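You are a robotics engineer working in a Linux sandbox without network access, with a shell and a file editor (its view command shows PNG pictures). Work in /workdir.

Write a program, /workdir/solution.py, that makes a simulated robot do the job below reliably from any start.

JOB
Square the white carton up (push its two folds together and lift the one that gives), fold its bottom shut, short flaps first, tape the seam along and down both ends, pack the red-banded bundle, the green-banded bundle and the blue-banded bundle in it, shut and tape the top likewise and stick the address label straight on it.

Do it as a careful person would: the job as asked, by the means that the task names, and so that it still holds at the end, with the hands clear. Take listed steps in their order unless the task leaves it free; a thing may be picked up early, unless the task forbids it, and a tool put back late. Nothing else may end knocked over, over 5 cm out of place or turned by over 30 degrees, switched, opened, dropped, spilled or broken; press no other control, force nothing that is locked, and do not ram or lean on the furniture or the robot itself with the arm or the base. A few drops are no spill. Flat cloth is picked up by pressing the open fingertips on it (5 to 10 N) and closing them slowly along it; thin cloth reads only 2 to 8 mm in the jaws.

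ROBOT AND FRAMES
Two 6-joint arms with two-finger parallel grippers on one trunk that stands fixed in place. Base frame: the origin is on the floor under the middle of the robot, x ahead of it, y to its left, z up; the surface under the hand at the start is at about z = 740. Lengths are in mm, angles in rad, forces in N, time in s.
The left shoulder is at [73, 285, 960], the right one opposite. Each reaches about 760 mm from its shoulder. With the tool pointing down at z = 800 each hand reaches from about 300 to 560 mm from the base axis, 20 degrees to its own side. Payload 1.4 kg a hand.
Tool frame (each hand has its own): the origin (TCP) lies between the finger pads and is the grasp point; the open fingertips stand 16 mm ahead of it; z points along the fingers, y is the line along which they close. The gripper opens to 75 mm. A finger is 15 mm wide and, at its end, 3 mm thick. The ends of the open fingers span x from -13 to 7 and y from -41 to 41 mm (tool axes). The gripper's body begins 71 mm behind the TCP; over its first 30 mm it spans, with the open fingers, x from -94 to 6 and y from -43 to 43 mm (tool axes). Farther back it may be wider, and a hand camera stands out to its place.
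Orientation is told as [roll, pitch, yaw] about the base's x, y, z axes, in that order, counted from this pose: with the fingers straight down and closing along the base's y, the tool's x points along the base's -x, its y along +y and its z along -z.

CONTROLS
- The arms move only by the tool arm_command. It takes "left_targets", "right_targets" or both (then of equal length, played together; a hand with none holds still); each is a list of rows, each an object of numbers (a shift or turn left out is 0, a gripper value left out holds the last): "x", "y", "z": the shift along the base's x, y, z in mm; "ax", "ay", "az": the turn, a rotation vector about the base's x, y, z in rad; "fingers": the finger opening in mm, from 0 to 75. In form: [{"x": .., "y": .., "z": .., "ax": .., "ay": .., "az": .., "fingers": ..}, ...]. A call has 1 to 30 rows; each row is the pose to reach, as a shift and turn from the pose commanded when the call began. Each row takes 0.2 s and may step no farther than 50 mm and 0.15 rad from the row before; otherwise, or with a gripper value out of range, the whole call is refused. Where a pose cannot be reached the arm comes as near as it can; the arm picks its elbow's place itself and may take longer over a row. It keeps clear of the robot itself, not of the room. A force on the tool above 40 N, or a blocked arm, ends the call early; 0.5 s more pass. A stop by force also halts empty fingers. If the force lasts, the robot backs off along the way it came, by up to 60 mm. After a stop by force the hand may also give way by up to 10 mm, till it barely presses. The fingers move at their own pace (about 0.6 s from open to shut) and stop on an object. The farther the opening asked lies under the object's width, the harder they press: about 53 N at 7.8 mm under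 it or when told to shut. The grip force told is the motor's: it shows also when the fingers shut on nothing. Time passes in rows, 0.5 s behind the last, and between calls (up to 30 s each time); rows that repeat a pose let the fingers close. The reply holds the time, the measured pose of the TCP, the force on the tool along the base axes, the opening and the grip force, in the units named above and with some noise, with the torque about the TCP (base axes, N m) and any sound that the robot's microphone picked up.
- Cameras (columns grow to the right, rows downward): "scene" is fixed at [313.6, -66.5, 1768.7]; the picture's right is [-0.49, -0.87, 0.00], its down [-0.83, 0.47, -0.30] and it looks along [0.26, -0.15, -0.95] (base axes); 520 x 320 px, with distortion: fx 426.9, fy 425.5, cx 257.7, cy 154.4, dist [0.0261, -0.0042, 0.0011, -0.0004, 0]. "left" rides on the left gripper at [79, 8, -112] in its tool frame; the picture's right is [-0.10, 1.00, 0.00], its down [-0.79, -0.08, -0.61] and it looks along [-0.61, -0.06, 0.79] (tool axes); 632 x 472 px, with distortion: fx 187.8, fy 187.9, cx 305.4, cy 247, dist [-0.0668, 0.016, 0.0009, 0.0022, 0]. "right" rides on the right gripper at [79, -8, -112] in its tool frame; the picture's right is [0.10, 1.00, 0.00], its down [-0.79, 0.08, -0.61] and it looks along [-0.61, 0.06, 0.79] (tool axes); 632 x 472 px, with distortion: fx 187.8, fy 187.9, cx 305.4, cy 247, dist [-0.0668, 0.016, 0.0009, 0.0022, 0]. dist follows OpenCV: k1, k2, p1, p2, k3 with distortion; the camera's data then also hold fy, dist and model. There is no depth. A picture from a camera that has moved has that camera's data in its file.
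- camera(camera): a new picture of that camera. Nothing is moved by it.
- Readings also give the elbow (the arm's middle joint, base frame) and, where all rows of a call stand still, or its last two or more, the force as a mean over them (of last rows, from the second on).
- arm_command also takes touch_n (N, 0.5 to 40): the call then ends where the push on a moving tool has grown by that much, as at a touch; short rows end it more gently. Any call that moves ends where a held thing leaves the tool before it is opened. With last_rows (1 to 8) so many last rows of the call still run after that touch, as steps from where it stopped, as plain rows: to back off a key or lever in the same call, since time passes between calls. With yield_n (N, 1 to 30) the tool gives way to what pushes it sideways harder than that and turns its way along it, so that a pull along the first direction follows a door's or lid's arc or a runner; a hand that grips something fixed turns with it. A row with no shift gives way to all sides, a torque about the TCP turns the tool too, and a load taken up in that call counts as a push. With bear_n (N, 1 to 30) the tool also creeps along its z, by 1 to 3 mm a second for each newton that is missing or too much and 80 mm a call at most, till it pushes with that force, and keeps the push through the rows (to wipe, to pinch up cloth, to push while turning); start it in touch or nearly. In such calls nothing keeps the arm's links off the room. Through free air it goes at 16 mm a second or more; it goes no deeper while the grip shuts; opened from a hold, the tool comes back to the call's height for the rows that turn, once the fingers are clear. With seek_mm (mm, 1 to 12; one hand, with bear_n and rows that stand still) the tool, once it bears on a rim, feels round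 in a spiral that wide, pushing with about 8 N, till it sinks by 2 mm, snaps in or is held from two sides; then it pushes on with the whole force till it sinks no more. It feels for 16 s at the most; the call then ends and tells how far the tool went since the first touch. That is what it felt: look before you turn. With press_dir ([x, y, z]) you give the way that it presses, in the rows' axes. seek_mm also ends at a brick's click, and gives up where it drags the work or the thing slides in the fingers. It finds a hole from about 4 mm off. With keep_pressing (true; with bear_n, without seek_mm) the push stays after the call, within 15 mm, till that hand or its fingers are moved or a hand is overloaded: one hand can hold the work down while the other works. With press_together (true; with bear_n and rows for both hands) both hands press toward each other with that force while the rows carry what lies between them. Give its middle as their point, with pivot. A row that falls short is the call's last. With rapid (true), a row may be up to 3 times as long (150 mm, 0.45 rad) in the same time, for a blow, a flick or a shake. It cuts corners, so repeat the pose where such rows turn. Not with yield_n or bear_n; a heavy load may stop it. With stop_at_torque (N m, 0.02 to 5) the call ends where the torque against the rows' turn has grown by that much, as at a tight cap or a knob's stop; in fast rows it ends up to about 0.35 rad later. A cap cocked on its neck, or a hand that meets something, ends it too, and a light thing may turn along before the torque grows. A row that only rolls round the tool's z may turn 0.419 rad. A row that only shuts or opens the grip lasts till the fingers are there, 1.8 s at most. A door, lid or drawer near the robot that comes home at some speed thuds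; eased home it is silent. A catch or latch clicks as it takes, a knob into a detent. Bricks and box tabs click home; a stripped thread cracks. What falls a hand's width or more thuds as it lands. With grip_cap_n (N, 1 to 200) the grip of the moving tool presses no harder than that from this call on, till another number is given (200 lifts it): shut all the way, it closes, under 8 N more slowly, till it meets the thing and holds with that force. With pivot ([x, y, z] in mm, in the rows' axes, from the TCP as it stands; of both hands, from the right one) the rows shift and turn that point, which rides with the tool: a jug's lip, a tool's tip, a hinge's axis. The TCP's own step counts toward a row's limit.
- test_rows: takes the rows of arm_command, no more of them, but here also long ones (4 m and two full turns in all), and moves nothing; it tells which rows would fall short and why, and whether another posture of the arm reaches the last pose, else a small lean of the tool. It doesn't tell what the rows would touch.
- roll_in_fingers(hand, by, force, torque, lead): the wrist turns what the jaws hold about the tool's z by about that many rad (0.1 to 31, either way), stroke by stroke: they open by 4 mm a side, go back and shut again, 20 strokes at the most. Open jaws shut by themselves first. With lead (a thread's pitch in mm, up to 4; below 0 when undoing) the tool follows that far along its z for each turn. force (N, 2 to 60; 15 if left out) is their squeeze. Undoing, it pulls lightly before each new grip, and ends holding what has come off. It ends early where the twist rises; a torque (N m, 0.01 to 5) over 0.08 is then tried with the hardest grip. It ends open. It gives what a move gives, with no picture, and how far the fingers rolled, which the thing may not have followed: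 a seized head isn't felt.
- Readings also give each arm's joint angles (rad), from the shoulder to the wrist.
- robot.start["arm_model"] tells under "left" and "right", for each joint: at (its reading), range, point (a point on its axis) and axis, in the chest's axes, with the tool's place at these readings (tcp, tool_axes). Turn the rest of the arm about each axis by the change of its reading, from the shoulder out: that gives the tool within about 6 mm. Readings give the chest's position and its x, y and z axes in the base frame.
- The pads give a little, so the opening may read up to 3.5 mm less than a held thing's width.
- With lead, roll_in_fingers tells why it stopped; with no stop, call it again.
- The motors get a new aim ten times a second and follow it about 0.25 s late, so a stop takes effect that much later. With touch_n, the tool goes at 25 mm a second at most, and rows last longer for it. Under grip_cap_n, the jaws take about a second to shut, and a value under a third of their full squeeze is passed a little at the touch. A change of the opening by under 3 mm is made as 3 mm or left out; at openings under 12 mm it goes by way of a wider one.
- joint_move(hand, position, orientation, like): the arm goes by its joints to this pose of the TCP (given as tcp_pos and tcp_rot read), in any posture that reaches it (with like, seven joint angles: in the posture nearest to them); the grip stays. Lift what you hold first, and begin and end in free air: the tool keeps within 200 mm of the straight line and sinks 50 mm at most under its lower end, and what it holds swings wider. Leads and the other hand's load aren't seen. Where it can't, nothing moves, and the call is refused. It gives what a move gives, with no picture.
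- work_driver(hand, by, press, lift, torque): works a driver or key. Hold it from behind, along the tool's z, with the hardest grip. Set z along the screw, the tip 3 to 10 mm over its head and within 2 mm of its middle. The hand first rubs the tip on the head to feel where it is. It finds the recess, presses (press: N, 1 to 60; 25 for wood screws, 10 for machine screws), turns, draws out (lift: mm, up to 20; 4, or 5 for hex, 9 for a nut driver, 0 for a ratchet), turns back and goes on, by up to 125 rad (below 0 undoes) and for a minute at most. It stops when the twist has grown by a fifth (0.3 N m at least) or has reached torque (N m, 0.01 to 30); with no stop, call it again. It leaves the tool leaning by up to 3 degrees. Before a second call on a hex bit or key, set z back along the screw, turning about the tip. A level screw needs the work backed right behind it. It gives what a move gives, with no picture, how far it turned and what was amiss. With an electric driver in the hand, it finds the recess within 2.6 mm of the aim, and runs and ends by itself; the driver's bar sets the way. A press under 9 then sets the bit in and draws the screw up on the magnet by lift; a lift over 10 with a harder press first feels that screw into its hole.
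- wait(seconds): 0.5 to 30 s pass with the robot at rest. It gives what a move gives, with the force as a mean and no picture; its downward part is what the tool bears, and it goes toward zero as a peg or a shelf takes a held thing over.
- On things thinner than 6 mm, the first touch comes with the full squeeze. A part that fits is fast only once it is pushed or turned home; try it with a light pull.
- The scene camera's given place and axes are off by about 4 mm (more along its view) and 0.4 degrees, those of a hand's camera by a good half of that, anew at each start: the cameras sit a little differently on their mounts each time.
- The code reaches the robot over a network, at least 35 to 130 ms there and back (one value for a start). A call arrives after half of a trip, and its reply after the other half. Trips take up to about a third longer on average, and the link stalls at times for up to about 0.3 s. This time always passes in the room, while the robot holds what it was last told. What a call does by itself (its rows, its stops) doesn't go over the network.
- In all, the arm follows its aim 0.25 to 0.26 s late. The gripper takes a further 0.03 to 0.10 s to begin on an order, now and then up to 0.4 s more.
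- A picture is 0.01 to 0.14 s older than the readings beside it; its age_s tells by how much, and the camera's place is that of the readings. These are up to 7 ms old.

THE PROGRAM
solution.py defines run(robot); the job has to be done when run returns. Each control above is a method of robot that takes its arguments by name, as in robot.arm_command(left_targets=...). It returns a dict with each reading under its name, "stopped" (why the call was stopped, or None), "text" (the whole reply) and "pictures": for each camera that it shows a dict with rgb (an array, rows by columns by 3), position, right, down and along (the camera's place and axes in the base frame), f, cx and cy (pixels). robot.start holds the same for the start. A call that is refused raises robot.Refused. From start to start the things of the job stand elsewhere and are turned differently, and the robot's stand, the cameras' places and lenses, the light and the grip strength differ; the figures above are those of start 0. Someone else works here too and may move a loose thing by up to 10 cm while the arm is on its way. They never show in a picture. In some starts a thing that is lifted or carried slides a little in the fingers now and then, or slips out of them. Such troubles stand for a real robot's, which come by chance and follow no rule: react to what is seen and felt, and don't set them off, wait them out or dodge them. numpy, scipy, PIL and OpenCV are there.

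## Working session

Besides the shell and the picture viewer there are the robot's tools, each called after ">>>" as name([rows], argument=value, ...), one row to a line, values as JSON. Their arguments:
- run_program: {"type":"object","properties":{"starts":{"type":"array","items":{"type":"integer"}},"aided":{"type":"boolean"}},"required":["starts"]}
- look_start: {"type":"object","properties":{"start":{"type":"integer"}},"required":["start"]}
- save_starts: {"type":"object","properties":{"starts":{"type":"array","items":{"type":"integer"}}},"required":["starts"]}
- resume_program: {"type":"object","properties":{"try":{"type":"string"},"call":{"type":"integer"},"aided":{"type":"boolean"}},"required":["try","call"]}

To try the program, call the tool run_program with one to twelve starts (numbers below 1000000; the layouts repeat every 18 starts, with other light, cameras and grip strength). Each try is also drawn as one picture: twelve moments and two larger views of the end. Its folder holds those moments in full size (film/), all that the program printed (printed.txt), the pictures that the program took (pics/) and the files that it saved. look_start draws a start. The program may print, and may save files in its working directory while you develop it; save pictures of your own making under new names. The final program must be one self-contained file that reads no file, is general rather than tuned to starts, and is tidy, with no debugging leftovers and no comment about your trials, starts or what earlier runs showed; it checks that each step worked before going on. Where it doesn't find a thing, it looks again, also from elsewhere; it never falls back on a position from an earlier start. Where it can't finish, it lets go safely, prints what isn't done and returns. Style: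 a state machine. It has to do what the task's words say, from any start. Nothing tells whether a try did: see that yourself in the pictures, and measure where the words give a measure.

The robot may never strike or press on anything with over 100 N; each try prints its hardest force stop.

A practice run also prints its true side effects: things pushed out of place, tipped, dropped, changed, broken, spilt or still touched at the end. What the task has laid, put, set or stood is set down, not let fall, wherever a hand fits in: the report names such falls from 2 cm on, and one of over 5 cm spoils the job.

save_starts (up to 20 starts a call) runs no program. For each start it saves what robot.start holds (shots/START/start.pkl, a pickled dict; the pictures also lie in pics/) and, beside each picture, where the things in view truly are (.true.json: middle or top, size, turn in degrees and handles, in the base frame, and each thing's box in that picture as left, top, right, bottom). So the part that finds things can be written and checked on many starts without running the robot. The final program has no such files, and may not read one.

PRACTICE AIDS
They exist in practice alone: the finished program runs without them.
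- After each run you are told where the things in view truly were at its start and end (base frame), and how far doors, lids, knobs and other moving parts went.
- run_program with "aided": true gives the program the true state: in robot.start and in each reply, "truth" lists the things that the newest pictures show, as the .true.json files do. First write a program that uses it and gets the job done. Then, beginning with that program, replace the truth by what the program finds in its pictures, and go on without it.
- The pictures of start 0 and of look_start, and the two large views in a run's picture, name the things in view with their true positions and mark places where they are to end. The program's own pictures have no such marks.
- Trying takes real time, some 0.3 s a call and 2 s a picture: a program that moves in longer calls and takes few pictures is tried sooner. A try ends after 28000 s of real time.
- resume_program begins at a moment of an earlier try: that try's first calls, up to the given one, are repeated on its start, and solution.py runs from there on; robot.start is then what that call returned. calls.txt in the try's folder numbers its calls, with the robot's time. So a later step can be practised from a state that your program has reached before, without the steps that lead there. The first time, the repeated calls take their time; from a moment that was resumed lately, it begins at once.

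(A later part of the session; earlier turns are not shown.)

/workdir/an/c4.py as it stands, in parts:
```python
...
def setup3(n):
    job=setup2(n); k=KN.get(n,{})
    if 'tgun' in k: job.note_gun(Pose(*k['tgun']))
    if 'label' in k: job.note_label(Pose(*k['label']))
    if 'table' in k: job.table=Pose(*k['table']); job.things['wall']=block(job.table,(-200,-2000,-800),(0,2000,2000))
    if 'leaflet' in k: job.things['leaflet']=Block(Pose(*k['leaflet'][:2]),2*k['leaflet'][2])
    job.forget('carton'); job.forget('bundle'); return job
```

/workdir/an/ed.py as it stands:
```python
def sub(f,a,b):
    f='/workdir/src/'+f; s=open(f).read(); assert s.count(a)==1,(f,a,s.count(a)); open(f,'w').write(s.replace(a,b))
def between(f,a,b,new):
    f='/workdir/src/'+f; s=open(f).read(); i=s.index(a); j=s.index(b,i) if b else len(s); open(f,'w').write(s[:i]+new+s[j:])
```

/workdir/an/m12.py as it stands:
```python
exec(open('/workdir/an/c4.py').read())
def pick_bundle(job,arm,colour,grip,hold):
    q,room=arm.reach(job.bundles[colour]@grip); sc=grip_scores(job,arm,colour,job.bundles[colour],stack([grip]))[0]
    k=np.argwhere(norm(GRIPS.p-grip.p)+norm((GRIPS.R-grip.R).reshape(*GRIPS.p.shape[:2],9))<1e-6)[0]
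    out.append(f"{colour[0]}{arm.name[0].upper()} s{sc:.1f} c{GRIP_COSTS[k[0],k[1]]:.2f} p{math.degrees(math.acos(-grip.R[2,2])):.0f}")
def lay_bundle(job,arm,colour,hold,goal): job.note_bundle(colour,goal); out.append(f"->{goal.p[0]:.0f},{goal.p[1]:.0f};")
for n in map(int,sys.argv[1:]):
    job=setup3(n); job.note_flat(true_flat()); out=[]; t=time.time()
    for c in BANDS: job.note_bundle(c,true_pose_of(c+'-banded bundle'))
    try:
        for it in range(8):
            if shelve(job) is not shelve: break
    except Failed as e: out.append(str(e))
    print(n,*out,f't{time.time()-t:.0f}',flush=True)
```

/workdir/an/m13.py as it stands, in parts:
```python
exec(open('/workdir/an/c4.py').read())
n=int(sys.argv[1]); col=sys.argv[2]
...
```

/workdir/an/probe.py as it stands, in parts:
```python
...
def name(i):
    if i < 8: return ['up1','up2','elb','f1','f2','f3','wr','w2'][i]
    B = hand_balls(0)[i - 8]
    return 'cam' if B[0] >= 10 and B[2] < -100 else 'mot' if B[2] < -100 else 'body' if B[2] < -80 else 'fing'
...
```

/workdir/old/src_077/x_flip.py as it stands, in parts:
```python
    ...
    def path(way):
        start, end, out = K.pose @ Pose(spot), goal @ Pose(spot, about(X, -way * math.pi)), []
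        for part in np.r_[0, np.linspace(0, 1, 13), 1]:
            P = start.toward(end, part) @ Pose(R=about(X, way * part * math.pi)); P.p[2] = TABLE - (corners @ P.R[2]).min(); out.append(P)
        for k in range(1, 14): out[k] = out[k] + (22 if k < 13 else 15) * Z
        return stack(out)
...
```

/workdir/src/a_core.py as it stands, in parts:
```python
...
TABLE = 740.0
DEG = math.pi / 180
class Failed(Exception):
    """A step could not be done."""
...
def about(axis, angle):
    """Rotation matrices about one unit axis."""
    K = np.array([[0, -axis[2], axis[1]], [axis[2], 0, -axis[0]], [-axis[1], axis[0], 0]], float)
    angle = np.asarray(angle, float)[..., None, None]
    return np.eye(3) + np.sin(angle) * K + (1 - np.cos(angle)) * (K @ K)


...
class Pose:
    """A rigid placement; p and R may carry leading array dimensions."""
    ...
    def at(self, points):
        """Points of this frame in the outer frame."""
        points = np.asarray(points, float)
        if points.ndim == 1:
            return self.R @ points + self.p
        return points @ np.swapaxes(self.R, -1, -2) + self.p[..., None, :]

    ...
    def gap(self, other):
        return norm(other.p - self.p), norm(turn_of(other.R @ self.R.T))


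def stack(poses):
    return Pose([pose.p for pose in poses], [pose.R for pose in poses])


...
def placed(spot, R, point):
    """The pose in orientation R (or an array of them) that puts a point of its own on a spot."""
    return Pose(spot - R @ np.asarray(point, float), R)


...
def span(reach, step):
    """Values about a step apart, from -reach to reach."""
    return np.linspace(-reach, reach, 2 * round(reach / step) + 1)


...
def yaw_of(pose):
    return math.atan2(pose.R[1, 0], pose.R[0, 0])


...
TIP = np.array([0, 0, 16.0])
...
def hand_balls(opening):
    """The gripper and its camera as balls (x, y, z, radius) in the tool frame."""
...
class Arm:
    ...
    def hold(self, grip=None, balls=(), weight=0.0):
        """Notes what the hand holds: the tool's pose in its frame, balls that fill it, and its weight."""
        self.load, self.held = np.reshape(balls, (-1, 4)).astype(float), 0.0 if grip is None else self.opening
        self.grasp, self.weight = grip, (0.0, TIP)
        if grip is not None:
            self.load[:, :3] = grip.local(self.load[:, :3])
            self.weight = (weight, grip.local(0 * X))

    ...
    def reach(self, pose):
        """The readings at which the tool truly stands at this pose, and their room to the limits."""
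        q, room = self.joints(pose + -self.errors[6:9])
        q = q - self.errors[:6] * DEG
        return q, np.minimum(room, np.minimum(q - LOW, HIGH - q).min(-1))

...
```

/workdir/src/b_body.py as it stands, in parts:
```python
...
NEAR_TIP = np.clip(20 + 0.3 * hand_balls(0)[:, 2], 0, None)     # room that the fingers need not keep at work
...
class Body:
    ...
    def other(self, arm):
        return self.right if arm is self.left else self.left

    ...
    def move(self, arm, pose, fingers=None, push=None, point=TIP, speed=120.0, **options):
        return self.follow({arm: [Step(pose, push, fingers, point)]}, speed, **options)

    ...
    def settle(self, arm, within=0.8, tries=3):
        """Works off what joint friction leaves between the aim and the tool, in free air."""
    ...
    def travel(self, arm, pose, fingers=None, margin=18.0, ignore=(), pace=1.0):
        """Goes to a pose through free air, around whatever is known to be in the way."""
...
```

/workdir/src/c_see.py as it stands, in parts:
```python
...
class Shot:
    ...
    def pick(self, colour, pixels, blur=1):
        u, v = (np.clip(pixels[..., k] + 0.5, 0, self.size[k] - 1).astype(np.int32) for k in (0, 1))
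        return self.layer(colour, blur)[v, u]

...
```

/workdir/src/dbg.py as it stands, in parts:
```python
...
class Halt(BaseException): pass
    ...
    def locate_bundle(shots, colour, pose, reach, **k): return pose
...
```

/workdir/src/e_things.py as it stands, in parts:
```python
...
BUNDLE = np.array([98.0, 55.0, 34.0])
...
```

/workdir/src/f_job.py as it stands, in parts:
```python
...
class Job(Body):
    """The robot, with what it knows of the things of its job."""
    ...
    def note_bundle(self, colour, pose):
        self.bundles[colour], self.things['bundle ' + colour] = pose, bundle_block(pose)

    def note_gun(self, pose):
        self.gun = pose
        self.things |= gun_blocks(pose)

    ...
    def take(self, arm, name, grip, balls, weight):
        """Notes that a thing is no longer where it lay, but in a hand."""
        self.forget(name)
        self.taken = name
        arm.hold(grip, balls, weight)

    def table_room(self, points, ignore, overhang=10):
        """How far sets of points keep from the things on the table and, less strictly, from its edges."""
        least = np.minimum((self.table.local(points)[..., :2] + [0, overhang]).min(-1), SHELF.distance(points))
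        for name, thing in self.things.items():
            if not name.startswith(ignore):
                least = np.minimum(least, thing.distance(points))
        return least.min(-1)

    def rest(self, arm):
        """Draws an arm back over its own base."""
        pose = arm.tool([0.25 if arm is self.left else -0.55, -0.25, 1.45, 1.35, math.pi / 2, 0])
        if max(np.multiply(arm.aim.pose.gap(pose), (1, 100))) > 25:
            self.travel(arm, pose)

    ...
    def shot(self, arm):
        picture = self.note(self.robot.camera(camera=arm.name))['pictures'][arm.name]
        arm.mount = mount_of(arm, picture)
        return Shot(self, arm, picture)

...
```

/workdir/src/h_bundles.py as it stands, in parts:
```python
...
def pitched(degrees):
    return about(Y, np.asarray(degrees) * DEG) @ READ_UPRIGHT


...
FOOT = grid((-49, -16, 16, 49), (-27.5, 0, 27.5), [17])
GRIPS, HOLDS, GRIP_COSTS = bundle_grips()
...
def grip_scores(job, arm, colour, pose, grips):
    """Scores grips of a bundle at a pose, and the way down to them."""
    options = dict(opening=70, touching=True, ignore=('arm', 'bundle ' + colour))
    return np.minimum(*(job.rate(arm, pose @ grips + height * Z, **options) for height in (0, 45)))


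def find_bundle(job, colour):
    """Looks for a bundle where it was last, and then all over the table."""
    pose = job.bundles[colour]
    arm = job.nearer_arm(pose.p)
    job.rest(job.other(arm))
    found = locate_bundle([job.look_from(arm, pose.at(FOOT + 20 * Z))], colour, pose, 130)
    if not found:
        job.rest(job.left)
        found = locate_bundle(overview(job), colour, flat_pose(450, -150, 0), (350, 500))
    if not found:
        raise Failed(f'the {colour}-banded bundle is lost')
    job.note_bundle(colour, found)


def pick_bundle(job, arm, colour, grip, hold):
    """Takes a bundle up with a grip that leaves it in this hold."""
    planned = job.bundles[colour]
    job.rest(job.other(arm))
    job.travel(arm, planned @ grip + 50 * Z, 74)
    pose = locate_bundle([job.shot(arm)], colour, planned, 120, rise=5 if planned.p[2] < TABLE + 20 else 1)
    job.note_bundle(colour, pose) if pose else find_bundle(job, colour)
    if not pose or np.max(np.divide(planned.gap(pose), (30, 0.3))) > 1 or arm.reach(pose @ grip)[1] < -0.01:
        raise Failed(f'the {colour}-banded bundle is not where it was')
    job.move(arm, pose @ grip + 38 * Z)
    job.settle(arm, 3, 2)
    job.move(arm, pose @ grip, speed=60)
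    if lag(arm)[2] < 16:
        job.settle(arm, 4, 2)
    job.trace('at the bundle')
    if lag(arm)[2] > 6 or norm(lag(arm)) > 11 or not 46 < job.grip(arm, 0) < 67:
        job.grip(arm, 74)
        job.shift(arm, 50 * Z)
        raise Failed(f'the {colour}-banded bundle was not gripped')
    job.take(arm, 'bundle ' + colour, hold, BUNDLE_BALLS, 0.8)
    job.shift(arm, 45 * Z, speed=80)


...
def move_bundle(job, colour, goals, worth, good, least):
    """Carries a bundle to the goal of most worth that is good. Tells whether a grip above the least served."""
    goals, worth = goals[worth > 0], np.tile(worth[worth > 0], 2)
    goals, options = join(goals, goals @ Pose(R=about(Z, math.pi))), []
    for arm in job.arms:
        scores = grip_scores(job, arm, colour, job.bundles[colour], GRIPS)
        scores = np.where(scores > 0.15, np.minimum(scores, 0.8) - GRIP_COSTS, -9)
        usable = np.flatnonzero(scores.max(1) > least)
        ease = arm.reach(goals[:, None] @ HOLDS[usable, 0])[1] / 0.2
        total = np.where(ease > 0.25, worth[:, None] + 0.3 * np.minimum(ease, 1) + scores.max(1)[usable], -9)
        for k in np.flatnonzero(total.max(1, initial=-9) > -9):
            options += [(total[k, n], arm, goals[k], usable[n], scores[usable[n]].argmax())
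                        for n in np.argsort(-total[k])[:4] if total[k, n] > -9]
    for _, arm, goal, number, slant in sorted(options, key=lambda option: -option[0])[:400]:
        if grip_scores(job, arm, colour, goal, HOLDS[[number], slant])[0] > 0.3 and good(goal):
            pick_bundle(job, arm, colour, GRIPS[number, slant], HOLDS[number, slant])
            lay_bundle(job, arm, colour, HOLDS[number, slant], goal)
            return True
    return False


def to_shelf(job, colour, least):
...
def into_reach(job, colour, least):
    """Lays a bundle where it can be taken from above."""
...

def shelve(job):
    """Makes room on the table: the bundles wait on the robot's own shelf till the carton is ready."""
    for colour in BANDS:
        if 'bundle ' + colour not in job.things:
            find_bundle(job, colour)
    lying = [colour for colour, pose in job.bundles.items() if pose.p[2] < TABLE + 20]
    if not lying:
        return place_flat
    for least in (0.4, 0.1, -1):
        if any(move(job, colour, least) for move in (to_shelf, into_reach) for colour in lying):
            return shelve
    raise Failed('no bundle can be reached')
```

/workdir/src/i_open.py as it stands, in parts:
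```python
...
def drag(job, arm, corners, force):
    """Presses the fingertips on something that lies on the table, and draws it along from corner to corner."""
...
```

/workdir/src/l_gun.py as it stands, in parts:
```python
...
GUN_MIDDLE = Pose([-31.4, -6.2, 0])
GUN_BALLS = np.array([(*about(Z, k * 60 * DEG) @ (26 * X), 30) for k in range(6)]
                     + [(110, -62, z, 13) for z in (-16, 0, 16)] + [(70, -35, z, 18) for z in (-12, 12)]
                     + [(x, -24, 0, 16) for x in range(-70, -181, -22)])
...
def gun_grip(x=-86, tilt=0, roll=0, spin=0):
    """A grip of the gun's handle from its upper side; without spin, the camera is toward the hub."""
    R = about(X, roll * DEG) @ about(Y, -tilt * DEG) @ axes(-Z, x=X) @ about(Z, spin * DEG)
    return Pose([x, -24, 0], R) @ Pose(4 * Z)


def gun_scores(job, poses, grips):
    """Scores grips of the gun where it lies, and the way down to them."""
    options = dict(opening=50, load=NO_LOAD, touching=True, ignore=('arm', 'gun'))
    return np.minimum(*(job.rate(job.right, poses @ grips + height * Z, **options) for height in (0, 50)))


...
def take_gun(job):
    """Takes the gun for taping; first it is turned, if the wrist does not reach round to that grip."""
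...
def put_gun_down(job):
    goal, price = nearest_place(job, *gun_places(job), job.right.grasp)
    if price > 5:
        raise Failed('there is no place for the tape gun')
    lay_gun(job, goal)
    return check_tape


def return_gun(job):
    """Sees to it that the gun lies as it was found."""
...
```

```bash
cd /workdir && cat src/j_stand.py src/n_pack.py
```

```text
# ---------------------------------------------------------------- standing the carton up

def carton_corners(carton):
    return np.vstack([carton.flap(side, end).at(grid((-half_width(side), half_width(side)), (0, FLAP), [0]))
                      for side, end in carton.angles])


def sight_carton(job, shot, reach, loose=(), rise=0.01, guesses=({},)):
    """The carton as it shows in a picture, or None. Guesses hold angles of its flaps, the likeliest first."""
    others = [thing for name, thing in job.things.items() if not name.startswith(('carton', 'wall'))]
    fits = [locate_carton(shot, job.carton.folded(angles), reach, dict(loose), rise, others) for angles in guesses]
    found, part = max(fits, key=lambda one: one[1] + 0.08 * (one is fits[0]))
    if part < 0.38:
        return None
    job.note_carton(found.at(found.pose + (job.carton.pose.p - found.pose.p) * Z))
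    return found


def find_carton(job, loose=(), guesses=({},)):
    """Looks for the carton from one place above it after another, till two pictures agree."""
    seen, reach = {}, 45
    for number in range(6):
        corners = carton_corners(job.carton)
        corners = corners[corners[:, 2] > corners[:, 2].max() - 85]
        shot = job.look_from(job.right, corners, (210, 340), 0.65, number > 0)
        found = sight_carton(job, shot, reach, loose, guesses=guesses)
        for earlier, other in seen.items() if found else ():
            if norm(carton_corners(found) - carton_corners(other)).max() < 14:
                both = (fit_carton([earlier, shot], one, loose) for one in (found, other))
                job.note_carton(max(both, key=lambda one: one[1])[0])
                return job.carton
        seen, reach = (seen | {shot: found}, 45) if found else (seen, 130)
    raise Failed('the carton is not to be seen')


def glance(job, arm):
    """The carton as an arm sees it from where it stands, so that the arm's errors there drop out."""
    return sight_carton(job, job.shot(arm), 30, rise=4) or job.carton


def hover(job, arm, pose, fingers, eye=None):
    """Brings a hand to a pose that is given by a function of the carton, and gives the carton as seen then."""
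    job.travel(arm, pose(job.carton), fingers)
    carton = glance(job, eye or arm)
    job.move(arm, pose(carton))
    job.settle(arm, 1.5)
    return carton


def hand_room(carton, poses, opening, ignore=()):
    """How far the hand keeps from the carton at each of the tool poses."""
    balls = hand_balls(opening)
    centres = poses.at(balls[:, :3])
    return np.min([(part.distance(centres) - balls[:, 3]).min(-1) for name, part in carton.blocks().items()
                   if not name.startswith(ignore)], 0)


def pinches(carton, end):
    """Tool poses, in the carton's frame, that take one of the flaps at one of its ends by the free edge."""
    turns = np.concatenate([about(Z, span(72, 8) * DEG) @ axes(-Y, y=s * Z) for s in (1, -1)])
    return join(*(carton.at(Pose()).flap(side, end) @ placed([x, FLAP - 10, BOARD / 2], turns, [-3, 0, 4])
                  for side in SIDES for x in span(half_width(side) - 21, 18)))


def plan_carry(job, carton, end, goals, worth):
    """The score, the arm, the pinch at one end and the goal that serve best to carry the carton."""
    grips, options = pinches(carton, end), []
    room = np.minimum(hand_room(carton.at(Pose()), grips, 24) / 10, 1 - 0.2 * (np.abs(grips.p[:, 0]) > 95))
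    grips, room = grips[room > 0.25], room[room > 0.25]
    for arm in job.arms:
        ease = dict(opening=24, touching=True, ignore=('arm', 'carton'))
        first = np.min([room] + [job.rate(arm, carton.pose @ grips @ Pose(-back * Z), **ease) for back in (0, 40)], 0)
        among = np.argsort(-first)[:120]
        ends = goals[:, None] @ grips[among]
        last = np.minimum(np.minimum(arm.reach(ends)[1], arm.reach(ends + 40 * Z)[1]) / 0.25, 1)
        score = np.minimum(last, first[among])
        score = np.where(score > 0.25, score + 0.2 * (last + first[among]) + worth[:, None], -9)
        i, j = np.unravel_index(np.argsort(-score, axis=None)[:80], score.shape)
        score = np.where(job.rate(arm, ends[i, j], **ease) > 0.4, score[i, j], -9)
        options.append((score.max(), arm, grips[among[j[score.argmax()]]], goals[i[score.argmax()]]))
    return max(options, key=lambda option: option[0])


def carry_carton(job, arm, grip, goal):
    """Takes the carton by a flap and stands it at a goal."""
    back = Pose(-40 * Z)
    job.rest(job.other(arm))
    pose = hover(job, arm, lambda seen: seen.pose @ grip @ back, 30).pose @ grip
    job.move(arm, pose, speed=50)
    job.settle(arm, 2.5, 1)
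    job.trace('at the flap')
    if not 1 < job.grip(arm, 0) < 5:
        job.move(arm, pose @ back, 30)
        raise Failed("the carton's flap was not gripped")
    job.take(arm, 'carton', grip, job.carton.at(Pose()).balls(), 0.9)
    job.shift(arm, 30 * Z, speed=60)
    job.trace('lifted')
    set_carton_down(job, arm, goal)


def set_carton_down(job, arm, goal):
    pose = goal @ arm.grasp
    job.travel(arm, pose + 30 * Z, pace=0.7)
    job.settle(arm, 3, 1)
    job.trace('carried')
    job.move(arm, pose, speed=40)
    job.move(arm, pose, push=-1.5 * Z, speed=40)
    job.trace('down')
    job.grip(arm, 30)
    job.note_carton(job.carton.at(goal).righted())
    job.move(arm, pose @ Pose(-40 * Z), speed=60)
    job.trace('let go')


def plan_swivel(job, goal):
    """The score of turning the lying carton clockwise to a goal, and the poses of both tools.

    One hand pushes on the edge of its near upper flap, the other on the far one.
    """
    own, tools = job.carton.at(Pose()), {}
    path = stack([job.carton.pose.toward(goal, part) for part in np.linspace(0, 1, 5)])
    scores = [job.table_room(path[1:].at(own.balls()[:, :3]), ('carton',), 140).min() / 25]
    slants = grid(span(20, 10), span(40, 10), (0, 180))
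    turns = about(X, slants[:, 0] * DEG) @ about(Y, slants[:, 1] * DEG) @ about(Z, slants[:, 2] * DEG) @ READ_UPRIGHT
    for arm, end in ((job.left, BOTTOM), (job.right, TOP)):
        flap = own.flap('front', end)
        pushes = flap @ placed([-70 * arm.side * flap.R[0, 0], FLAP + 9, 0], turns, -6 * Z)
        away = Pose(flap.R @ [0, 15, 0]) @ pushes
        poses = join(path[:1, None] @ away + 45 * Z, path[:1, None] @ away, path[:, None] @ pushes,
                     path[-1:, None] @ away, path[-1:, None] @ away + 45 * Z)
        score = job.rate(arm, poses, opening=0, ignore=('arm', 'carton')).min(0) - np.abs(slants) @ [0.008, 0.004, 0]
        tools[arm] = poses[:, score.argmax()]
        scores.append(score.max())
    return min(scores), tools


def swivel(job, goal, tools):
    job.rest(job.right)
    for arm in job.arms:
        job.travel(arm, tools[arm][0], 0)
    job.follow({arm: [Step(pose) for pose in tools[arm][1:]] for arm in job.arms}, 60)
    job.note_carton(job.carton.at(goal))
    job.trace('swivelled')


def stand_up(job):
    """Stands the carton on its top flaps; first it is turned, if no hand gets at a bottom flap."""
    job.rest(job.left)
    carton = find_carton(job)
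    if abs(carton.skew) > 25 * DEG:
        raise Failed('the carton has not stayed open')
    changes = grid(span(60, 30), span(60, 30), np.arange(-48, 100, 12))
    goals = slid(work_place(job, ON_FLAPS), changes)
    room = job.table_room(goals.at(grid((-113, 0, 113), (-78, 0, 78), [-120])), ('carton',), 35)
    worth = np.tile(np.minimum(room / 15, 1) - np.abs(changes) @ [0.001, 0.001, 0.002] - 1, 2)
    goals = join(*(goals @ Pose(R=about(axis, math.pi)) for axis in (X, Y)))
    score, *plan = plan_carry(job, carton, BOTTOM, goals, worth)
    options = []
    for angle, drift in grid((25, 35, 45, 55), (-1, 0, 1)) if score < 0.8 else ():
        goal = slid(carton.pose, (0, 0, -angle)) + about(Z, -angle / 2 * DEG) @ carton.pose.R[:, 2] * angle * drift
        ease, tools = plan_swivel(job, goal)
        if ease > 0.2:
            later = plan_carry(job, carton.at(slid(goal, (-12, 0, 6))), BOTTOM, goals, worth)[0]
            options.append((min(later, 0.4 + ease) - angle / 200, goal, tools))
    best = max(options, key=lambda option: option[0], default=(-9,))
    job.trace('stand', round(score, 2), round(best[0], 2))
    if max(score, best[0]) < -1:
        raise Failed('the carton cannot be stood up')
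    if best[0] > score + 0.2:
        swivel(job, *best[1:])
        return stand_up
    carry_carton(job, *plan)
    return line_up


def line_up(job):
    """Sets the standing carton where both hands can work at its top."""
    job.rest(job.left)
    carton = find_carton(job)
    work = work_place(job, carton.pose.p[2])
    here, there = work_scores(job, stack([carton.pose, work]))
    job.trace('line up', round(here, 2), round(there, 2), work.p, round(yaw_of(work) / DEG))
    if here > min(0.5, 0.7 * there) or np.max(np.divide(carton.pose.gap(work), (11, 4 * DEG))) < 1:
        return pack if carton.taped and len(job.packed) < len(BANDS) else fold_short
    if carton.closing:
        score, *plan = plan_slide(job, work)
    else:
        score, *plan = plan_carry(job, carton, TOP, stack([work, slid(work, (0, 0, 180))]), np.zeros(2))
    if score < 0:
        raise Failed('the carton cannot be set in place')
    (carry_between if carton.closing else carry_carton)(job, *plan)
    return line_up


# ---------------------------------------------------------------- packing

FLOOR = Pose((2 * BOARD - HALF[2]) * Z, about(Z, math.pi))      # in the carton's frame, x to its left
PACKING = dict(zip(BANDS, ([(40, 186, 16), (42, 150, 12), (48, 100, 9), (54, 45, 8), (53, 8, 8)],
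                           [(-40, 186, 16), (-42, 150, 13), (-48, 100, 12), (-55, 42, 12), (-50, 9, 12)],
                           [(0, 186, 16), (0, 150, 12), (0, 100, 8), (0, 39, 6)])))     # x, z and roll, from the top


def packing_path(colour):
    """A bundle's poses on its way into the carton: to the left end, to the right end, or on top of those two."""
    return stack([FLOOR @ Pose([x, -8, z], about(X, -roll * DEG)) for x, z, roll in PACKING[colour]])


def pack(job):
    """Lays the next bundle in the carton."""
    arm, colour = job.right, next(colour for colour in BANDS if colour not in job.packed)
    bundles, grips = packing_path(colour), PACK_GRIPS[colour]
    if 'bundle ' + colour not in job.things:
        if is_packed(job, colour):
            return line_up
        find_bundle(job, colour)
    scores = grip_scores(job, arm, colour, job.bundles[colour], grips)
    job.trace(colour, scores)
    if scores.max() < 0.1:
        if not any(to_shelf(job, colour, least) or into_reach(job, colour, least) for least in (0.1, -1)):
            raise Failed(f'the {colour}-banded bundle cannot be reached')
        return pack
    pick_bundle(job, arm, colour, grips[scores.argmax()], grips[0])
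    carry_bundle(job, arm, job.carton.pose @ bundles[0] @ grips[0] + 6 * Z, 10)
    if job.see_hold(arm, BANDS[colour], grips[0], BUNDLE_BALLS, 0.3).gap(grips[0])[0] > 10:
        raise Failed(f'the {colour}-banded bundle has slid in the fingers')
    carton = sight_carton(job, job.shot(arm), 9, rise=4)
    if not carton:
        raise Failed('the carton is not where it was')
    path = carton.pose @ bundles @ grips[0]
    job.move(arm, path[0])
    job.settle(arm, 2)
    for stage in range(1, len(path.p)):
        job.move(arm, path[stage], speed=60)
        job.trace(stage)
        if lag(arm)[2] > 12:
            job.follow({arm: [Step(pose) for pose in path[stage - 1::-1]]}, 80)
            raise Failed(f'the {colour}-banded bundle does not go in')
    job.grip(arm, 66)
    job.follow({arm: [Step(pose) for pose in path[-2::-1]]}, 80)
    if not is_packed(job, colour):
        raise Failed(f'the {colour}-banded bundle does not lie in the carton')
    return pack if len(job.packed) < len(BANDS) else line_up


def is_packed(job, colour):
    """Sees and notes whether a bundle lies in its place in the carton, low enough for the flaps to shut."""
    for number in range(3):
        carton = glance(job, job.right)
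        place = carton.pose @ Pose(packing_path(colour).p[-1] - 7 * Z)
        shot = job.look_from(job.right, place.at(FOOT), slant=0.9, afresh=True) if number else job.shot(job.right)
        found = locate_bundle([shot], colour, place, 30, rise=10)
        job.trace('in', found and carton.pose.local(found.p))
        if found and found.p[2] + BUNDLE[2] < carton.lid.p[2]:
            job.packed.append(colour)
            break
    return colour in job.packed
```

```bash
cd /workdir && cat > /tmp/e.py <<'E'
import sys; sys.path.insert(0,'/workdir/an')
from ed import *
sub('h_bundles.py','''        scores = grip_scores(job, arm, colour, job.bundles[colour], GRIPS)
        scores = np.where(scores > 0.15, np.minimum(scores, 0.8) - GRIP_COSTS, -9)
''','''        scores = bundle_worth(job, arm, colour, job.bundles[colour])
''')
sub('h_bundles.py','''def find_bundle(job, colour):''','''def bundle_worth(job, arm, colour, pose):
    """Scores all grips of a bundle at a pose, less their costs."""
    scores = grip_scores(job, arm, colour, pose, GRIPS)
    return np.where(scores > 0.15, np.minimum(scores, 0.8) - GRIP_COSTS, -9)


def find_bundle(job, colour):''')
sub('h_bundles.py','''def shelve(job):''','''def draw_nearer(job, colour, least):
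    """Draws a bundle, with the fingertips on its top, to where it can be gripped."""
    pose, options = job.bundles[colour], [(-9,)]
    turns = (about(Z, span(90, 15) * DEG)[:, None, None] @ pitched(-np.arange(0, 61, 10))[:, None]
             @ about(Z, [0, math.pi])).reshape(-1, 3, 3)
    tips = hand_balls(30)
    lowest = ((turns @ (tips[:, :3] - TIP).T)[:, 2] - tips[:, 3]).min(-1)
    tools = placed(pose.p + (BUNDLE[2] - lowest[:, None]) * Z, turns, TIP)
    for shift in about(Z, np.arange(0, 360, 30) * DEG) @ (110 * X):
        if job.table_room((pose + np.outer((0.5, 1), shift)).at(FOOT), ('bundle ' + colour,)).min() > 8:
            then = max(bundle_worth(job, arm, colour, pose + shift).max() for arm in job.arms)
            for arm in job.arms:
                ease = np.minimum(*(grip_scores(job, arm, colour, Pose(by), tools) for by in (0 * X, shift)))
                best = (np.minimum(ease, 0.7) + 0.4 * tools.R[:, 2, 2] ** 2).argmax()
                options.append((min(ease[best], 0.6) + max(then, -0.7) if ease[best] > 0.2 else -9, arm, tools[best], shift))
    worth, *plan = max(options, key=lambda option: option[0])
    if worth < least + 0.6:
        return False
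    arm, tool, shift = plan
    job.rest(job.other(arm))
    job.travel(arm, tool + 35 * Z, 30)
    tool += see_bundle(job, arm, colour).p - pose.p
    job.move(arm, tool + 20 * Z)
    job.settle(arm, 4, 2)
    drag(job, arm, [tool, tool + shift], 4)
    job.note_bundle(colour, job.bundles[colour] + shift)
    find_bundle(job, colour)
    return True


def shelve(job):''')
sub('h_bundles.py','''def pick_bundle(job, arm, colour, grip, hold):
    """Takes a bundle up with a grip that leaves it in this hold."""
    planned = job.bundles[colour]
    job.rest(job.other(arm))
    job.travel(arm, planned @ grip + 50 * Z, 74)
    pose = locate_bundle([job.shot(arm)], colour, planned, 120, rise=5 if planned.p[2] < TABLE + 20 else 1)
    job.note_bundle(colour, pose) if pose else find_bundle(job, colour)
    if not pose or np.max(np.divide(planned.gap(pose), (30, 0.3))) > 1 or arm.reach(pose @ grip)[1] < -0.01:
        raise Failed(f'the {colour}-banded bundle is not where it was')
''','''def see_bundle(job, arm, colour):
    """A bundle's pose as seen from the hand that stands over it."""
    planned = job.bundles[colour]
    pose = locate_bundle([job.shot(arm)], colour, planned, 120, rise=5 if planned.p[2] < TABLE + 20 else 1)
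    job.note_bundle(colour, pose) if pose else find_bundle(job, colour)
    if not pose or np.max(np.divide(planned.gap(pose), (30, 0.3))) > 1:
        raise Failed(f'the {colour}-banded bundle is not where it was')
    return pose


def pick_bundle(job, arm, colour, grip, hold):
    """Takes a bundle up with a grip that leaves it in this hold."""
    job.rest(job.other(arm))
    job.travel(arm, job.bundles[colour] @ grip + 50 * Z, 74)
    pose = see_bundle(job, arm, colour)
    if arm.reach(pose @ grip)[1] < -0.01:
        raise Failed(f'the {colour}-banded bundle lies beyond this grip')
''')
sub('h_bundles.py','''    for least in (0.4, 0.1, -1):
        if any(move(job, colour, least) for move in (to_shelf, into_reach) for colour in lying):
            return shelve
    raise Failed('no bundle can be reached')''','''    bring_on(job, lying)
    return shelve''')
sub('h_bundles.py','''def shelve(job):''','''def bring_on(job, colours):
    """Brings one of these bundles to the shelf or a step toward it, by the surest means that there is."""
    means = ((to_shelf, 0.4), (into_reach, 0.4), (to_shelf, 0.15), (into_reach, 0.15), (draw_nearer, 0.3),
             (to_shelf, -1), (into_reach, -1), (draw_nearer, -1))
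    if not any(move(job, colour, least) for move, least in means for colour in colours):
        raise Failed('no bundle can be reached')


def shelve(job):''')
sub('n_pack.py','''        if not any(to_shelf(job, colour, least) or into_reach(job, colour, least) for least in (0.1, -1)):
            raise Failed(f'the {colour}-banded bundle cannot be reached')
''','''        bring_on(job, [colour])
''')
E
python3 /tmp/e.py; cat >> an/m12.py <<'E'
E
python3 - <<'E'
s=open('/workdir/an/m12.py').read()
s=s.replace("for n in map","""def drag(job,arm,corners,force): out.append(f"DRAG {arm.name[0]} p{math.degrees(math.acos(-corners[0].R[2,2])):.0f} {np.round(corners[0].p)} {np.round(corners[1].p-corners[0].p)[:2]} room {arm.reach(corners[0])[1]:.2f};")
def see_bundle(job,arm,colour): return job.bundles[colour]
def find_bundle(job,colour): pass
Job.rest=Job.travel=Job.move=Job.settle=lambda *a,**k: None
for n in map""")
open('/workdir/an/m12.py','w').write(s)
E
python3 an/m12.py 0 1 2 3 4 5 6 7 8 9 10 11 12 13 14 15 16 17
```

```text
0 gR s1.0 c0.00 p0 ->116,-105; bR s0.8 c0.29 p20 ->116,-10; rR s0.8 c0.42 p51 ->92,85; t1
1 rL s0.8 c0.26 p51 ->116,-105; gL s1.0 c0.02 p10 ->116,-10; bR s1.0 c0.05 p30 ->116,85; t1
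2 rL s0.8 c0.29 p31 ->116,-10; gR s1.0 c0.02 p10 ->116,-105; bR s1.0 c0.05 p30 ->116,85; t1
3 rL s1.0 c0.03 p20 ->116,85; gL s1.0 c0.00 p0 ->116,-105; bR s1.0 c0.03 p20 ->116,-10; t1
4 rR s1.0 c0.05 p30 ->116,-10; gR s1.0 c0.00 p0 ->116,-105; bR s1.0 c0.02 p10 ->116,85; t1
5 rL s0.9 c0.16 p14 ->116,85; gL s1.0 c0.00 p0 ->116,-10; bL s1.0 c0.07 p40 ->92,-105; t1
6 rR s1.0 c0.00 p0 ->116,-105; gL s1.0 c0.00 p0 ->116,-10; bL s1.0 c0.05 p30 ->116,85; t1
7 rL s1.0 c0.15 p30 ->116,85; gL s1.0 c0.00 p0 ->116,-10; bL s0.7 c0.12 p50 ->92,-105; t1
8 rL s0.9 c0.03 p20 ->116,85; gR s1.0 c0.00 p0 ->116,-105; bR s1.0 c0.00 p0 ->116,-10; t2
9 rL s1.0 c0.00 p0 ->116,-10; bR s1.0 c0.05 p30 ->116,-105; DRAG l p60 [679.  31. 809.] [-110.    0.] room 0.39; gR s0.9 c0.17 p40 ->116,85; t2
10 gR s1.0 c0.00 p0 ->116,-10; bR s0.9 c0.15 p30 ->116,85; rL s0.8 c0.42 p51 ->92,-105; t1
11 gL s1.0 c0.00 p0 ->116,85; bL s1.0 c0.03 p20 ->116,-10; rL s1.0 c0.35 p44 ->116,-105; t1
12 gL s1.0 c0.05 p30 ->116,-10; bR s0.9 c0.02 p10 ->116,-105; DRAG l p60 [656. -28. 809.] [-110.    0.] room 0.31; rR s1.0 c0.14 p10 ->116,85; t2
13 rL s1.0 c0.07 p40 ->116,-105; gR s1.0 c0.00 p0 ->116,-10; bR s0.9 c0.00 p0 ->116,85; t1
14 rL s0.8 c0.19 p31 ->116,85; gL s1.0 c0.00 p0 ->116,-10; bL s1.0 c0.03 p20 ->116,-105; t1
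15 rL s1.0 c0.02 p10 ->116,-10; gL s1.0 c0.00 p0 ->116,-105; bR s0.8 c0.03 p20 ->116,85; t1
16 rL s1.0 c0.07 p40 ->116,-105; gL s1.0 c0.00 p0 ->116,-10; bR s1.0 c0.00 p0 ->116,85; t1
17 rR s1.0 c0.17 p40 ->116,85; gR s1.0 c0.03 p20 ->116,-10; bR s1.0 c0.05 p30 ->116,-105; t1
```

```bash
cd /workdir && cat > /tmp/e.py <<'E'
import sys; sys.path.insert(0,'/workdir/an')
from ed import *
sub('h_bundles.py','''    tips = hand_balls(30)
''','''    tips = hand_balls(30)[NEAR_TIP > 15]
''')
E
python3 /tmp/e.py; python3 an/m12.py 9 12; cat src/k_shut.py
```

```text
9 rL s1.0 c0.00 p0 ->116,-10; bR s1.0 c0.05 p30 ->116,-105; DRAG r p60 [678.  20. 786.] [-110.    0.] room 0.21; gR s0.9 c0.17 p40 ->116,85; t2
12 gL s1.0 c0.05 p30 ->116,-10; bR s0.9 c0.02 p10 ->116,-105; DRAG r p50 [654. -38. 788.] [-110.    0.] room 0.27; rR s1.0 c0.14 p10 ->116,85; t3


# ---------------------------------------------------------------- folding the flaps shut

HEEL_TIP, HEEL_WAY = np.array([-12.0, 0, 15]), unit([81.0, 0, 80])      # the ridge behind the shut fingers
SPRUNG = 47 * DEG                                                       # where a flap rests that has been shut
SHUT = {(side, TOP): math.pi / 2 for side in SIDES}
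LID_GUESSES = [SHUT | {(side, TOP): SPRUNG for side in sides} for sides in ((), ('front',), ('back',), SIDES)]
PADDLE = np.array([-40, 65.0, -58])                                     # on the broad back of an open finger
SHORT_STROKE = [(12, 17, 35, 7.5), (25, 15, 35, 8), (40, 12, 35, 7.5), (55, 8, 35, 7), (70, 2, 30, 6.5),
                (85, -6, 25, 6.5), (96, -14, 20, 7), (104, -21, 18, 7),
                (104, -21, 18, 7)]                                      # the flap's angle, the heel's slope and overlap, the force
LONG_STROKE = [(12, 12, 9.5), (25, 10, 10.5), (37, 8, 11), (50, 6, 11.5), (60, 4, 10.5), (72, 2, 9.5), (83, 0, 9),
               (90, 0, 10)]                                             # the flap's angle, the paddle's roll, the force


def heel_step(spot, way, slope, back, push, yaw=0, roll=0):
    """The heel on a spot, some way back from the fingertips, which point along a way and rise by a slope."""
    ahead = about(Z, yaw * DEG) @ way * math.cos(slope * DEG) + Z * math.sin(slope * DEG)
    R = axes(ahead, x=Z) @ about(Z, roll * DEG) @ axes(HEEL_WAY, x=X).T
    point = HEEL_TIP - back * HEEL_WAY - Y * np.sign(R[2, 1]) * (3 + 0.22 * back) * min(1, abs(roll) / 15)
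    return Step(placed(spot, R, point), push, 0, point)


def short_stroke(carton, side, yaw=0, roll=0, shift=0):
    """The heel bears on the free edge of a short flap, and slides it in and down from where it stands."""
    way, now = -carton.wall(side).R[:, 2], carton.angles[side, TOP] / DEG
    stages = [stage for stage in SHORT_STROKE if stage[0] > now + 8]
    stages = [(now, stages[0][1], 35, force) for force in (3, 6.5)] + stages
    return [heel_step(carton.flap(side, TOP, angle * DEG).at([shift, FLAP, BOARD]) - 8 * Z * (angle < 90), way, slope,
                      back, force * (0.15 * way * (angle < 80) - Z), yaw, roll) for angle, slope, back, force in stages]


def long_step(carton, side, angle, roll, force):
    """The left paddle bears on the left end of a long flap's free edge."""
    along, inward = carton.pose.R[:, 0], -carton.wall(side).R[:, 2]
    R = axes(along - 0.14 * Z, y=-Z) @ about(Z, -SIDES[side][1] * roll * DEG)
    spot = carton.flap(side, TOP, angle * DEG).at([0, FLAP, BOARD]) - 90 * along
    return Step(placed(spot, R, PADDLE), force * (0.12 * inward - Z), 75, PADDLE)


def long_stroke(carton, side):
    """The paddle slides a long flap in and down from where it stands."""
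    now = carton.angles[side, TOP] / DEG
    stages = [stage for stage in LONG_STROKE if stage[0] > min(now, 70) + 6]
    return [long_step(carton, side, *stage) for stage in [(now, stages[0][1], force) for force in (3, 7)] + stages]


def bridge_step(carton, height, force, back=0, aside=0):
    """The right heel across the free edges of both short flaps."""
    return heel_step(carton.lid.at([back - 3, 25 + aside, height]), -carton.pose.R[:, 0], 0, 59, -force * Z, 0, -8)


def latch_step(carton, height, force):
    """The right fingertips on the folded front flap."""
    return heel_step(carton.lid.at([65, -32, height]), -carton.pose.R[:, 0], -14, 0, -force * Z, 0, -8)


def bear(job, arm, steps, settled=3):
    """Goes through steps that press down, harder where the tool lags behind and less hard where it runs ahead."""
    extra = 0.0
    for number, step in enumerate(steps):
        for _ in range(3):
            job.follow({arm: [Step(step.pose, step.push - extra * Z, step.fingers, step.point)]}, 60)
            if number > 2 and number % 2: job.trace(number, round(extra, 1))
            behind = lag(arm)[2] * (number >= settled)
            extra = np.clip(extra + 0.12 * behind, -1, 3.5)
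            if behind < 9:
                break


def fold_short(job):
    """Breaks the creases of the short flaps, so that they stay half folded."""
    carton = job.carton
    side = next((side for side in SHORT if carton.angles[side, TOP] < 49 * DEG), None)
    if not side or carton.closing:
        return fold_long
    arm, options = job.left if side == 'left' else job.right, grid(span(30, 10), span(45, 15), span(25, 25))
    poses = stack([stack([step.pose for step in short_stroke(carton, side, *one)[1::2]]) for one in options])
    score = np.minimum(job.rate(arm, poses, opening=0, ignore=('arm', 'carton')),
                       hand_room(carton, poses, 0, ('carton ' + side,)) / 15).min(1)
    chosen = options[(score - np.abs(options) @ [1 / 200, 1 / 300, 1 / 300]).argmax()]
    job.rest(job.other(arm))
    carton = hover(job, arm, lambda seen: short_stroke(seen, side, *chosen)[0].pose + 28 * Z, 0)
    steps = short_stroke(carton, side, *chosen)
    bear(job, arm, steps)
    job.follow({arm: [Step(steps[-4].pose), Step(steps[-5].pose + 55 * Z)]}, 80)
    job.note_carton(job.carton.folded({(side, TOP): 55 * DEG}))
    job.rest(job.left)
    find_carton(job, {side: (-6, 80)})
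    return fold_short if side == 'left' else line_up


def fold_down(job, side, upto=90):
    """Brings the left hand over a long flap and folds it. Gives the steps beyond an angle, which are left out."""
    eye = job.right if side == 'front' else job.left
    steps = long_stroke(hover(job, job.left, lambda seen: long_stroke(seen, side)[0].pose + 25 * Z, 75, eye), side)
    later = sum(stage[0] > upto for stage in LONG_STROKE)
    bear(job, job.left, steps[:len(steps) - later])
    return steps[len(steps) - later:]


def holds_lid(job):
    """Whether the left hand still bears on the shut flaps."""
    return job.left.aim.push is not None and abs(lag(job.left)[2]) < 12


def fold_long(job):
    """Holds the short flaps down and folds the long ones over them; the left hand stays to keep all shut."""
    left, right = job.arms
    if not job.carton.closing:
        carton = hover(job, right, lambda seen: bridge_step(seen, 85, 0).pose, 0)
        bear(job, right, [bridge_step(carton, *mark) for mark in ((45, 1), (30, 4, -7), (15, 7, -13), (0, 11, -15))])
        if lag(right)[2] > 10:
            raise Failed('the short flaps do not go down')
        job.note_carton(job.carton.folded({(side, TOP): 95 * DEG for side in SHORT}))
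        steps = fold_down(job, 'front', 50)
        job.follow({right: [bridge_step(carton, *mark) for mark in ((8, 0, -10), (45, 0, 25, 8), (100, 0, 80, 10))]}, 80)
        bear(job, left, steps, 0)
    else:
        fold_down(job, 'front')
    job.note_carton(job.carton.folded({(side, TOP): math.pi / 2 for side in (*SHORT, 'front')}))
    carton = hover(job, right, lambda seen: latch_step(seen, 30, 0).pose, 0)
    bear(job, right, [latch_step(carton, 4, force) for force in (3, 11)])
    job.follow({left: [Step(left.true_pose()), Step(left.true_pose() + 100 * Z)]}, 100)
    fold_down(job, 'back')
    job.move(left, left.aim.pose, push=-12 * Z, point=PADDLE)
    job.follow({right: [latch_step(carton, height, 0) for height in (4, 50)]}, 80)
    job.note_carton(job.carton.folded(SHUT))
    carton = find_carton(job, guesses=LID_GUESSES)
    job.trace('shut')
    if not holds_lid(job) or min(carton.angles[side, TOP] for side in LONG) < 80 * DEG:
        raise Failed('the long flaps are not held shut')
    return swing


def review_flaps(job):
    """Sees how the flaps stand after they had to be let go."""
    eased = {(side, TOP): min(job.carton.angles[side, TOP], 55 * DEG) for side in SIDES}
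    guesses = [eased, eased | {('front', TOP): SPRUNG}, LID_GUESSES[-1], SHUT]
    find_carton(job, {} if job.carton.closing else dict.fromkeys(SHORT, (-6, 80)), guesses)
    return line_up
```

```bash
cd /workdir && cat > an/m14.py <<'E'
exec(open('/workdir/an/c4.py').read())
def pick_gun(job,x,tilt,roll,spin):
    g=gun_grip(x,tilt,roll,spin); sc=gun_scores(job,job.gun,stack([g]))[0]
    out.append(f"pick({x:.0f},{tilt:.0f},{roll:.0f},{spin:.0f}) s{sc:.2f} r{job.right.reach(job.gun@g)[1]:.2f}")
    job.right.opening=23; job.take(job.right,'gun',gun_grip(x,tilt,0,spin),GUN_BALLS,4)
def lay_gun(job,goal):
    job.right.hold(); job.note_gun(goal); s,a=(job.gun@GUN_MIDDLE).gap(job.gun_home@GUN_MIDDLE); out.append(f"->{s:.0f}mm {a/DEG:.0f}deg;")
def find_gun(job): pass
Job.trace=lambda *a:None
for n in map(int,sys.argv[1:]):
    job=setup3(n); out=[f'{np.round(job.gun.p[:2])} {yaw_of(job.gun)/DEG:.0f}:']; t=time.time(); job.gun_home=job.gun
    try:
        for rnd in range(2):
            for it in range(4):
                if take_gun(job) is tape: break
            put_gun_down(job)
        out.append('|')
        for it in range(4):
            if return_gun(job) is reach_label: break
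    except Failed as e: out.append(str(e))
    print(n,*out,f't{time.time()-t:.0f}',flush=True)
E
python3 an/m14.py 0 1 2 3 4 5 6 7 8 9 10 11 12 13 14 15 16 17
```

```text
0 [ 252. -690.] -36: pick(-92,20,0,180) s1.00 r1.02 ->54mm 36deg; pick(-80,-3,0,0) s1.00 r0.16 ->49mm 30deg; pick(-80,-3,0,0) s0.83 r0.12 ->49mm 30deg; | pick(-92,20,0,180) s1.00 r0.90 ->0mm 0deg; t2
1 [ 231. -573.] -15: pick(-88,4,0,0) s0.83 r0.12 ->0mm 0deg; pick(-88,4,0,0) s0.83 r0.12 ->0mm 0deg; | t0
2 [ 226. -604.] -48: pick(-120,0,0,180) s0.96 r0.75 ->54mm 36deg; pick(-80,-3,0,0) s1.00 r0.15 ->43mm 30deg; pick(-80,4,0,0) s0.82 r0.12 ->43mm 24deg; | pick(-120,0,0,180) s1.00 r0.68 ->0mm 0deg; t2
3 [ 148. -635.] -40: pick(-92,20,0,180) s1.00 r0.70 ->17mm 18deg; pick(-80,-3,0,0) s0.98 r0.15 ->17mm 12deg; pick(-80,-3,0,0) s0.80 r0.12 ->17mm 12deg; | t1
4 [ 153. -602.] -42: pick(-92,20,0,180) s0.89 r0.54 ->12mm 18deg; pick(-80,-3,0,0) s0.93 r0.14 ->17mm 12deg; pick(-88,0,0,0) s0.92 r0.14 ->12mm 12deg; | t1
5 [ 141. -456.] -22: the hand does not get at the tape gun t0
6 [  59. -561.] -35: pick(-80,-6,0,0) s0.72 r0.31 ->0mm 0deg; pick(-80,-6,0,0) s0.72 r0.31 ->0mm 0deg; | t0
7 [ 254. -530.] -44: pick(-120,-10,10,180) s0.58 r0.74 ->68mm 60deg; pick(-80,-3,0,0) s1.00 r0.17 ->60mm 54deg; pick(-88,-3,0,0) s0.80 r0.14 ->51mm 48deg; | pick(-120,0,0,180) s0.97 r0.63 ->12mm 12deg; t2
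8 [  87. -644.] -40: pick(-88,4,0,0) s0.91 r0.14 ->0mm 0deg; pick(-88,4,0,0) s0.91 r0.14 ->0mm 0deg; | t0
9 [ 177. -558.] -23: pick(-88,0,0,0) s0.97 r0.15 ->0mm 0deg; pick(-88,0,0,0) s0.97 r0.15 ->0mm 0deg; | t0
10 [ 218. -635.] -49: pick(-92,20,0,180) s1.00 r0.64 ->27mm 36deg; pick(-80,-3,0,0) s0.93 r0.14 ->51mm 30deg; pick(-88,-3,0,0) s0.94 r0.14 ->51mm 30deg; | pick(-92,20,0,180) s1.00 r0.67 ->0mm 0deg; t3
11 [ 148. -635.] -40: pick(-92,20,0,180) s1.00 r0.70 ->17mm 18deg; pick(-80,-3,0,0) s0.98 r0.15 ->17mm 12deg; pick(-80,-3,0,0) s0.80 r0.12 ->17mm 12deg; | t1
12 [ 222. -554.] -36: pick(-120,0,10,180) s0.96 r0.70 ->68mm 42deg; pick(-80,-3,0,0) s1.00 r0.17 ->49mm 30deg; pick(-80,-3,0,0) s0.64 r0.10 ->49mm 30deg; | pick(-120,0,0,180) s0.86 r0.52 ->0mm 0deg; t3
13 [ 148. -635.] -40: pick(-92,20,0,180) s1.00 r0.70 ->17mm 18deg; pick(-80,-3,0,0) s0.98 r0.15 ->17mm 12deg; pick(-80,-3,0,0) s0.80 r0.12 ->17mm 12deg; | t2
14 [  59. -561.] -35: pick(-80,-6,0,0) s0.72 r0.31 ->0mm 0deg; pick(-80,-6,0,0) s0.72 r0.31 ->0mm 0deg; | t0
15 [  95. -596.] -35: pick(-80,-3,0,0) s1.00 r0.16 ->0mm 0deg; pick(-80,-3,0,0) s1.00 r0.16 ->0mm 0deg; | t0
16 [ 148. -635.] -40: pick(-92,20,0,180) s1.00 r0.70 ->17mm 18deg; pick(-80,-3,0,0) s0.98 r0.15 ->17mm 12deg; pick(-80,-3,0,0) s0.80 r0.12 ->17mm 12deg; | t2
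17 [ 265. -668.] -44: pick(-92,20,0,180) s1.00 r0.87 ->72mm 42deg; pick(-80,-3,0,0) s0.97 r0.15 ->61mm 36deg; pick(-88,0,0,0) s0.90 r0.13 ->48mm 36deg; | pick(-92,20,0,180) s1.00 r0.91 ->0mm 0deg; t3
```

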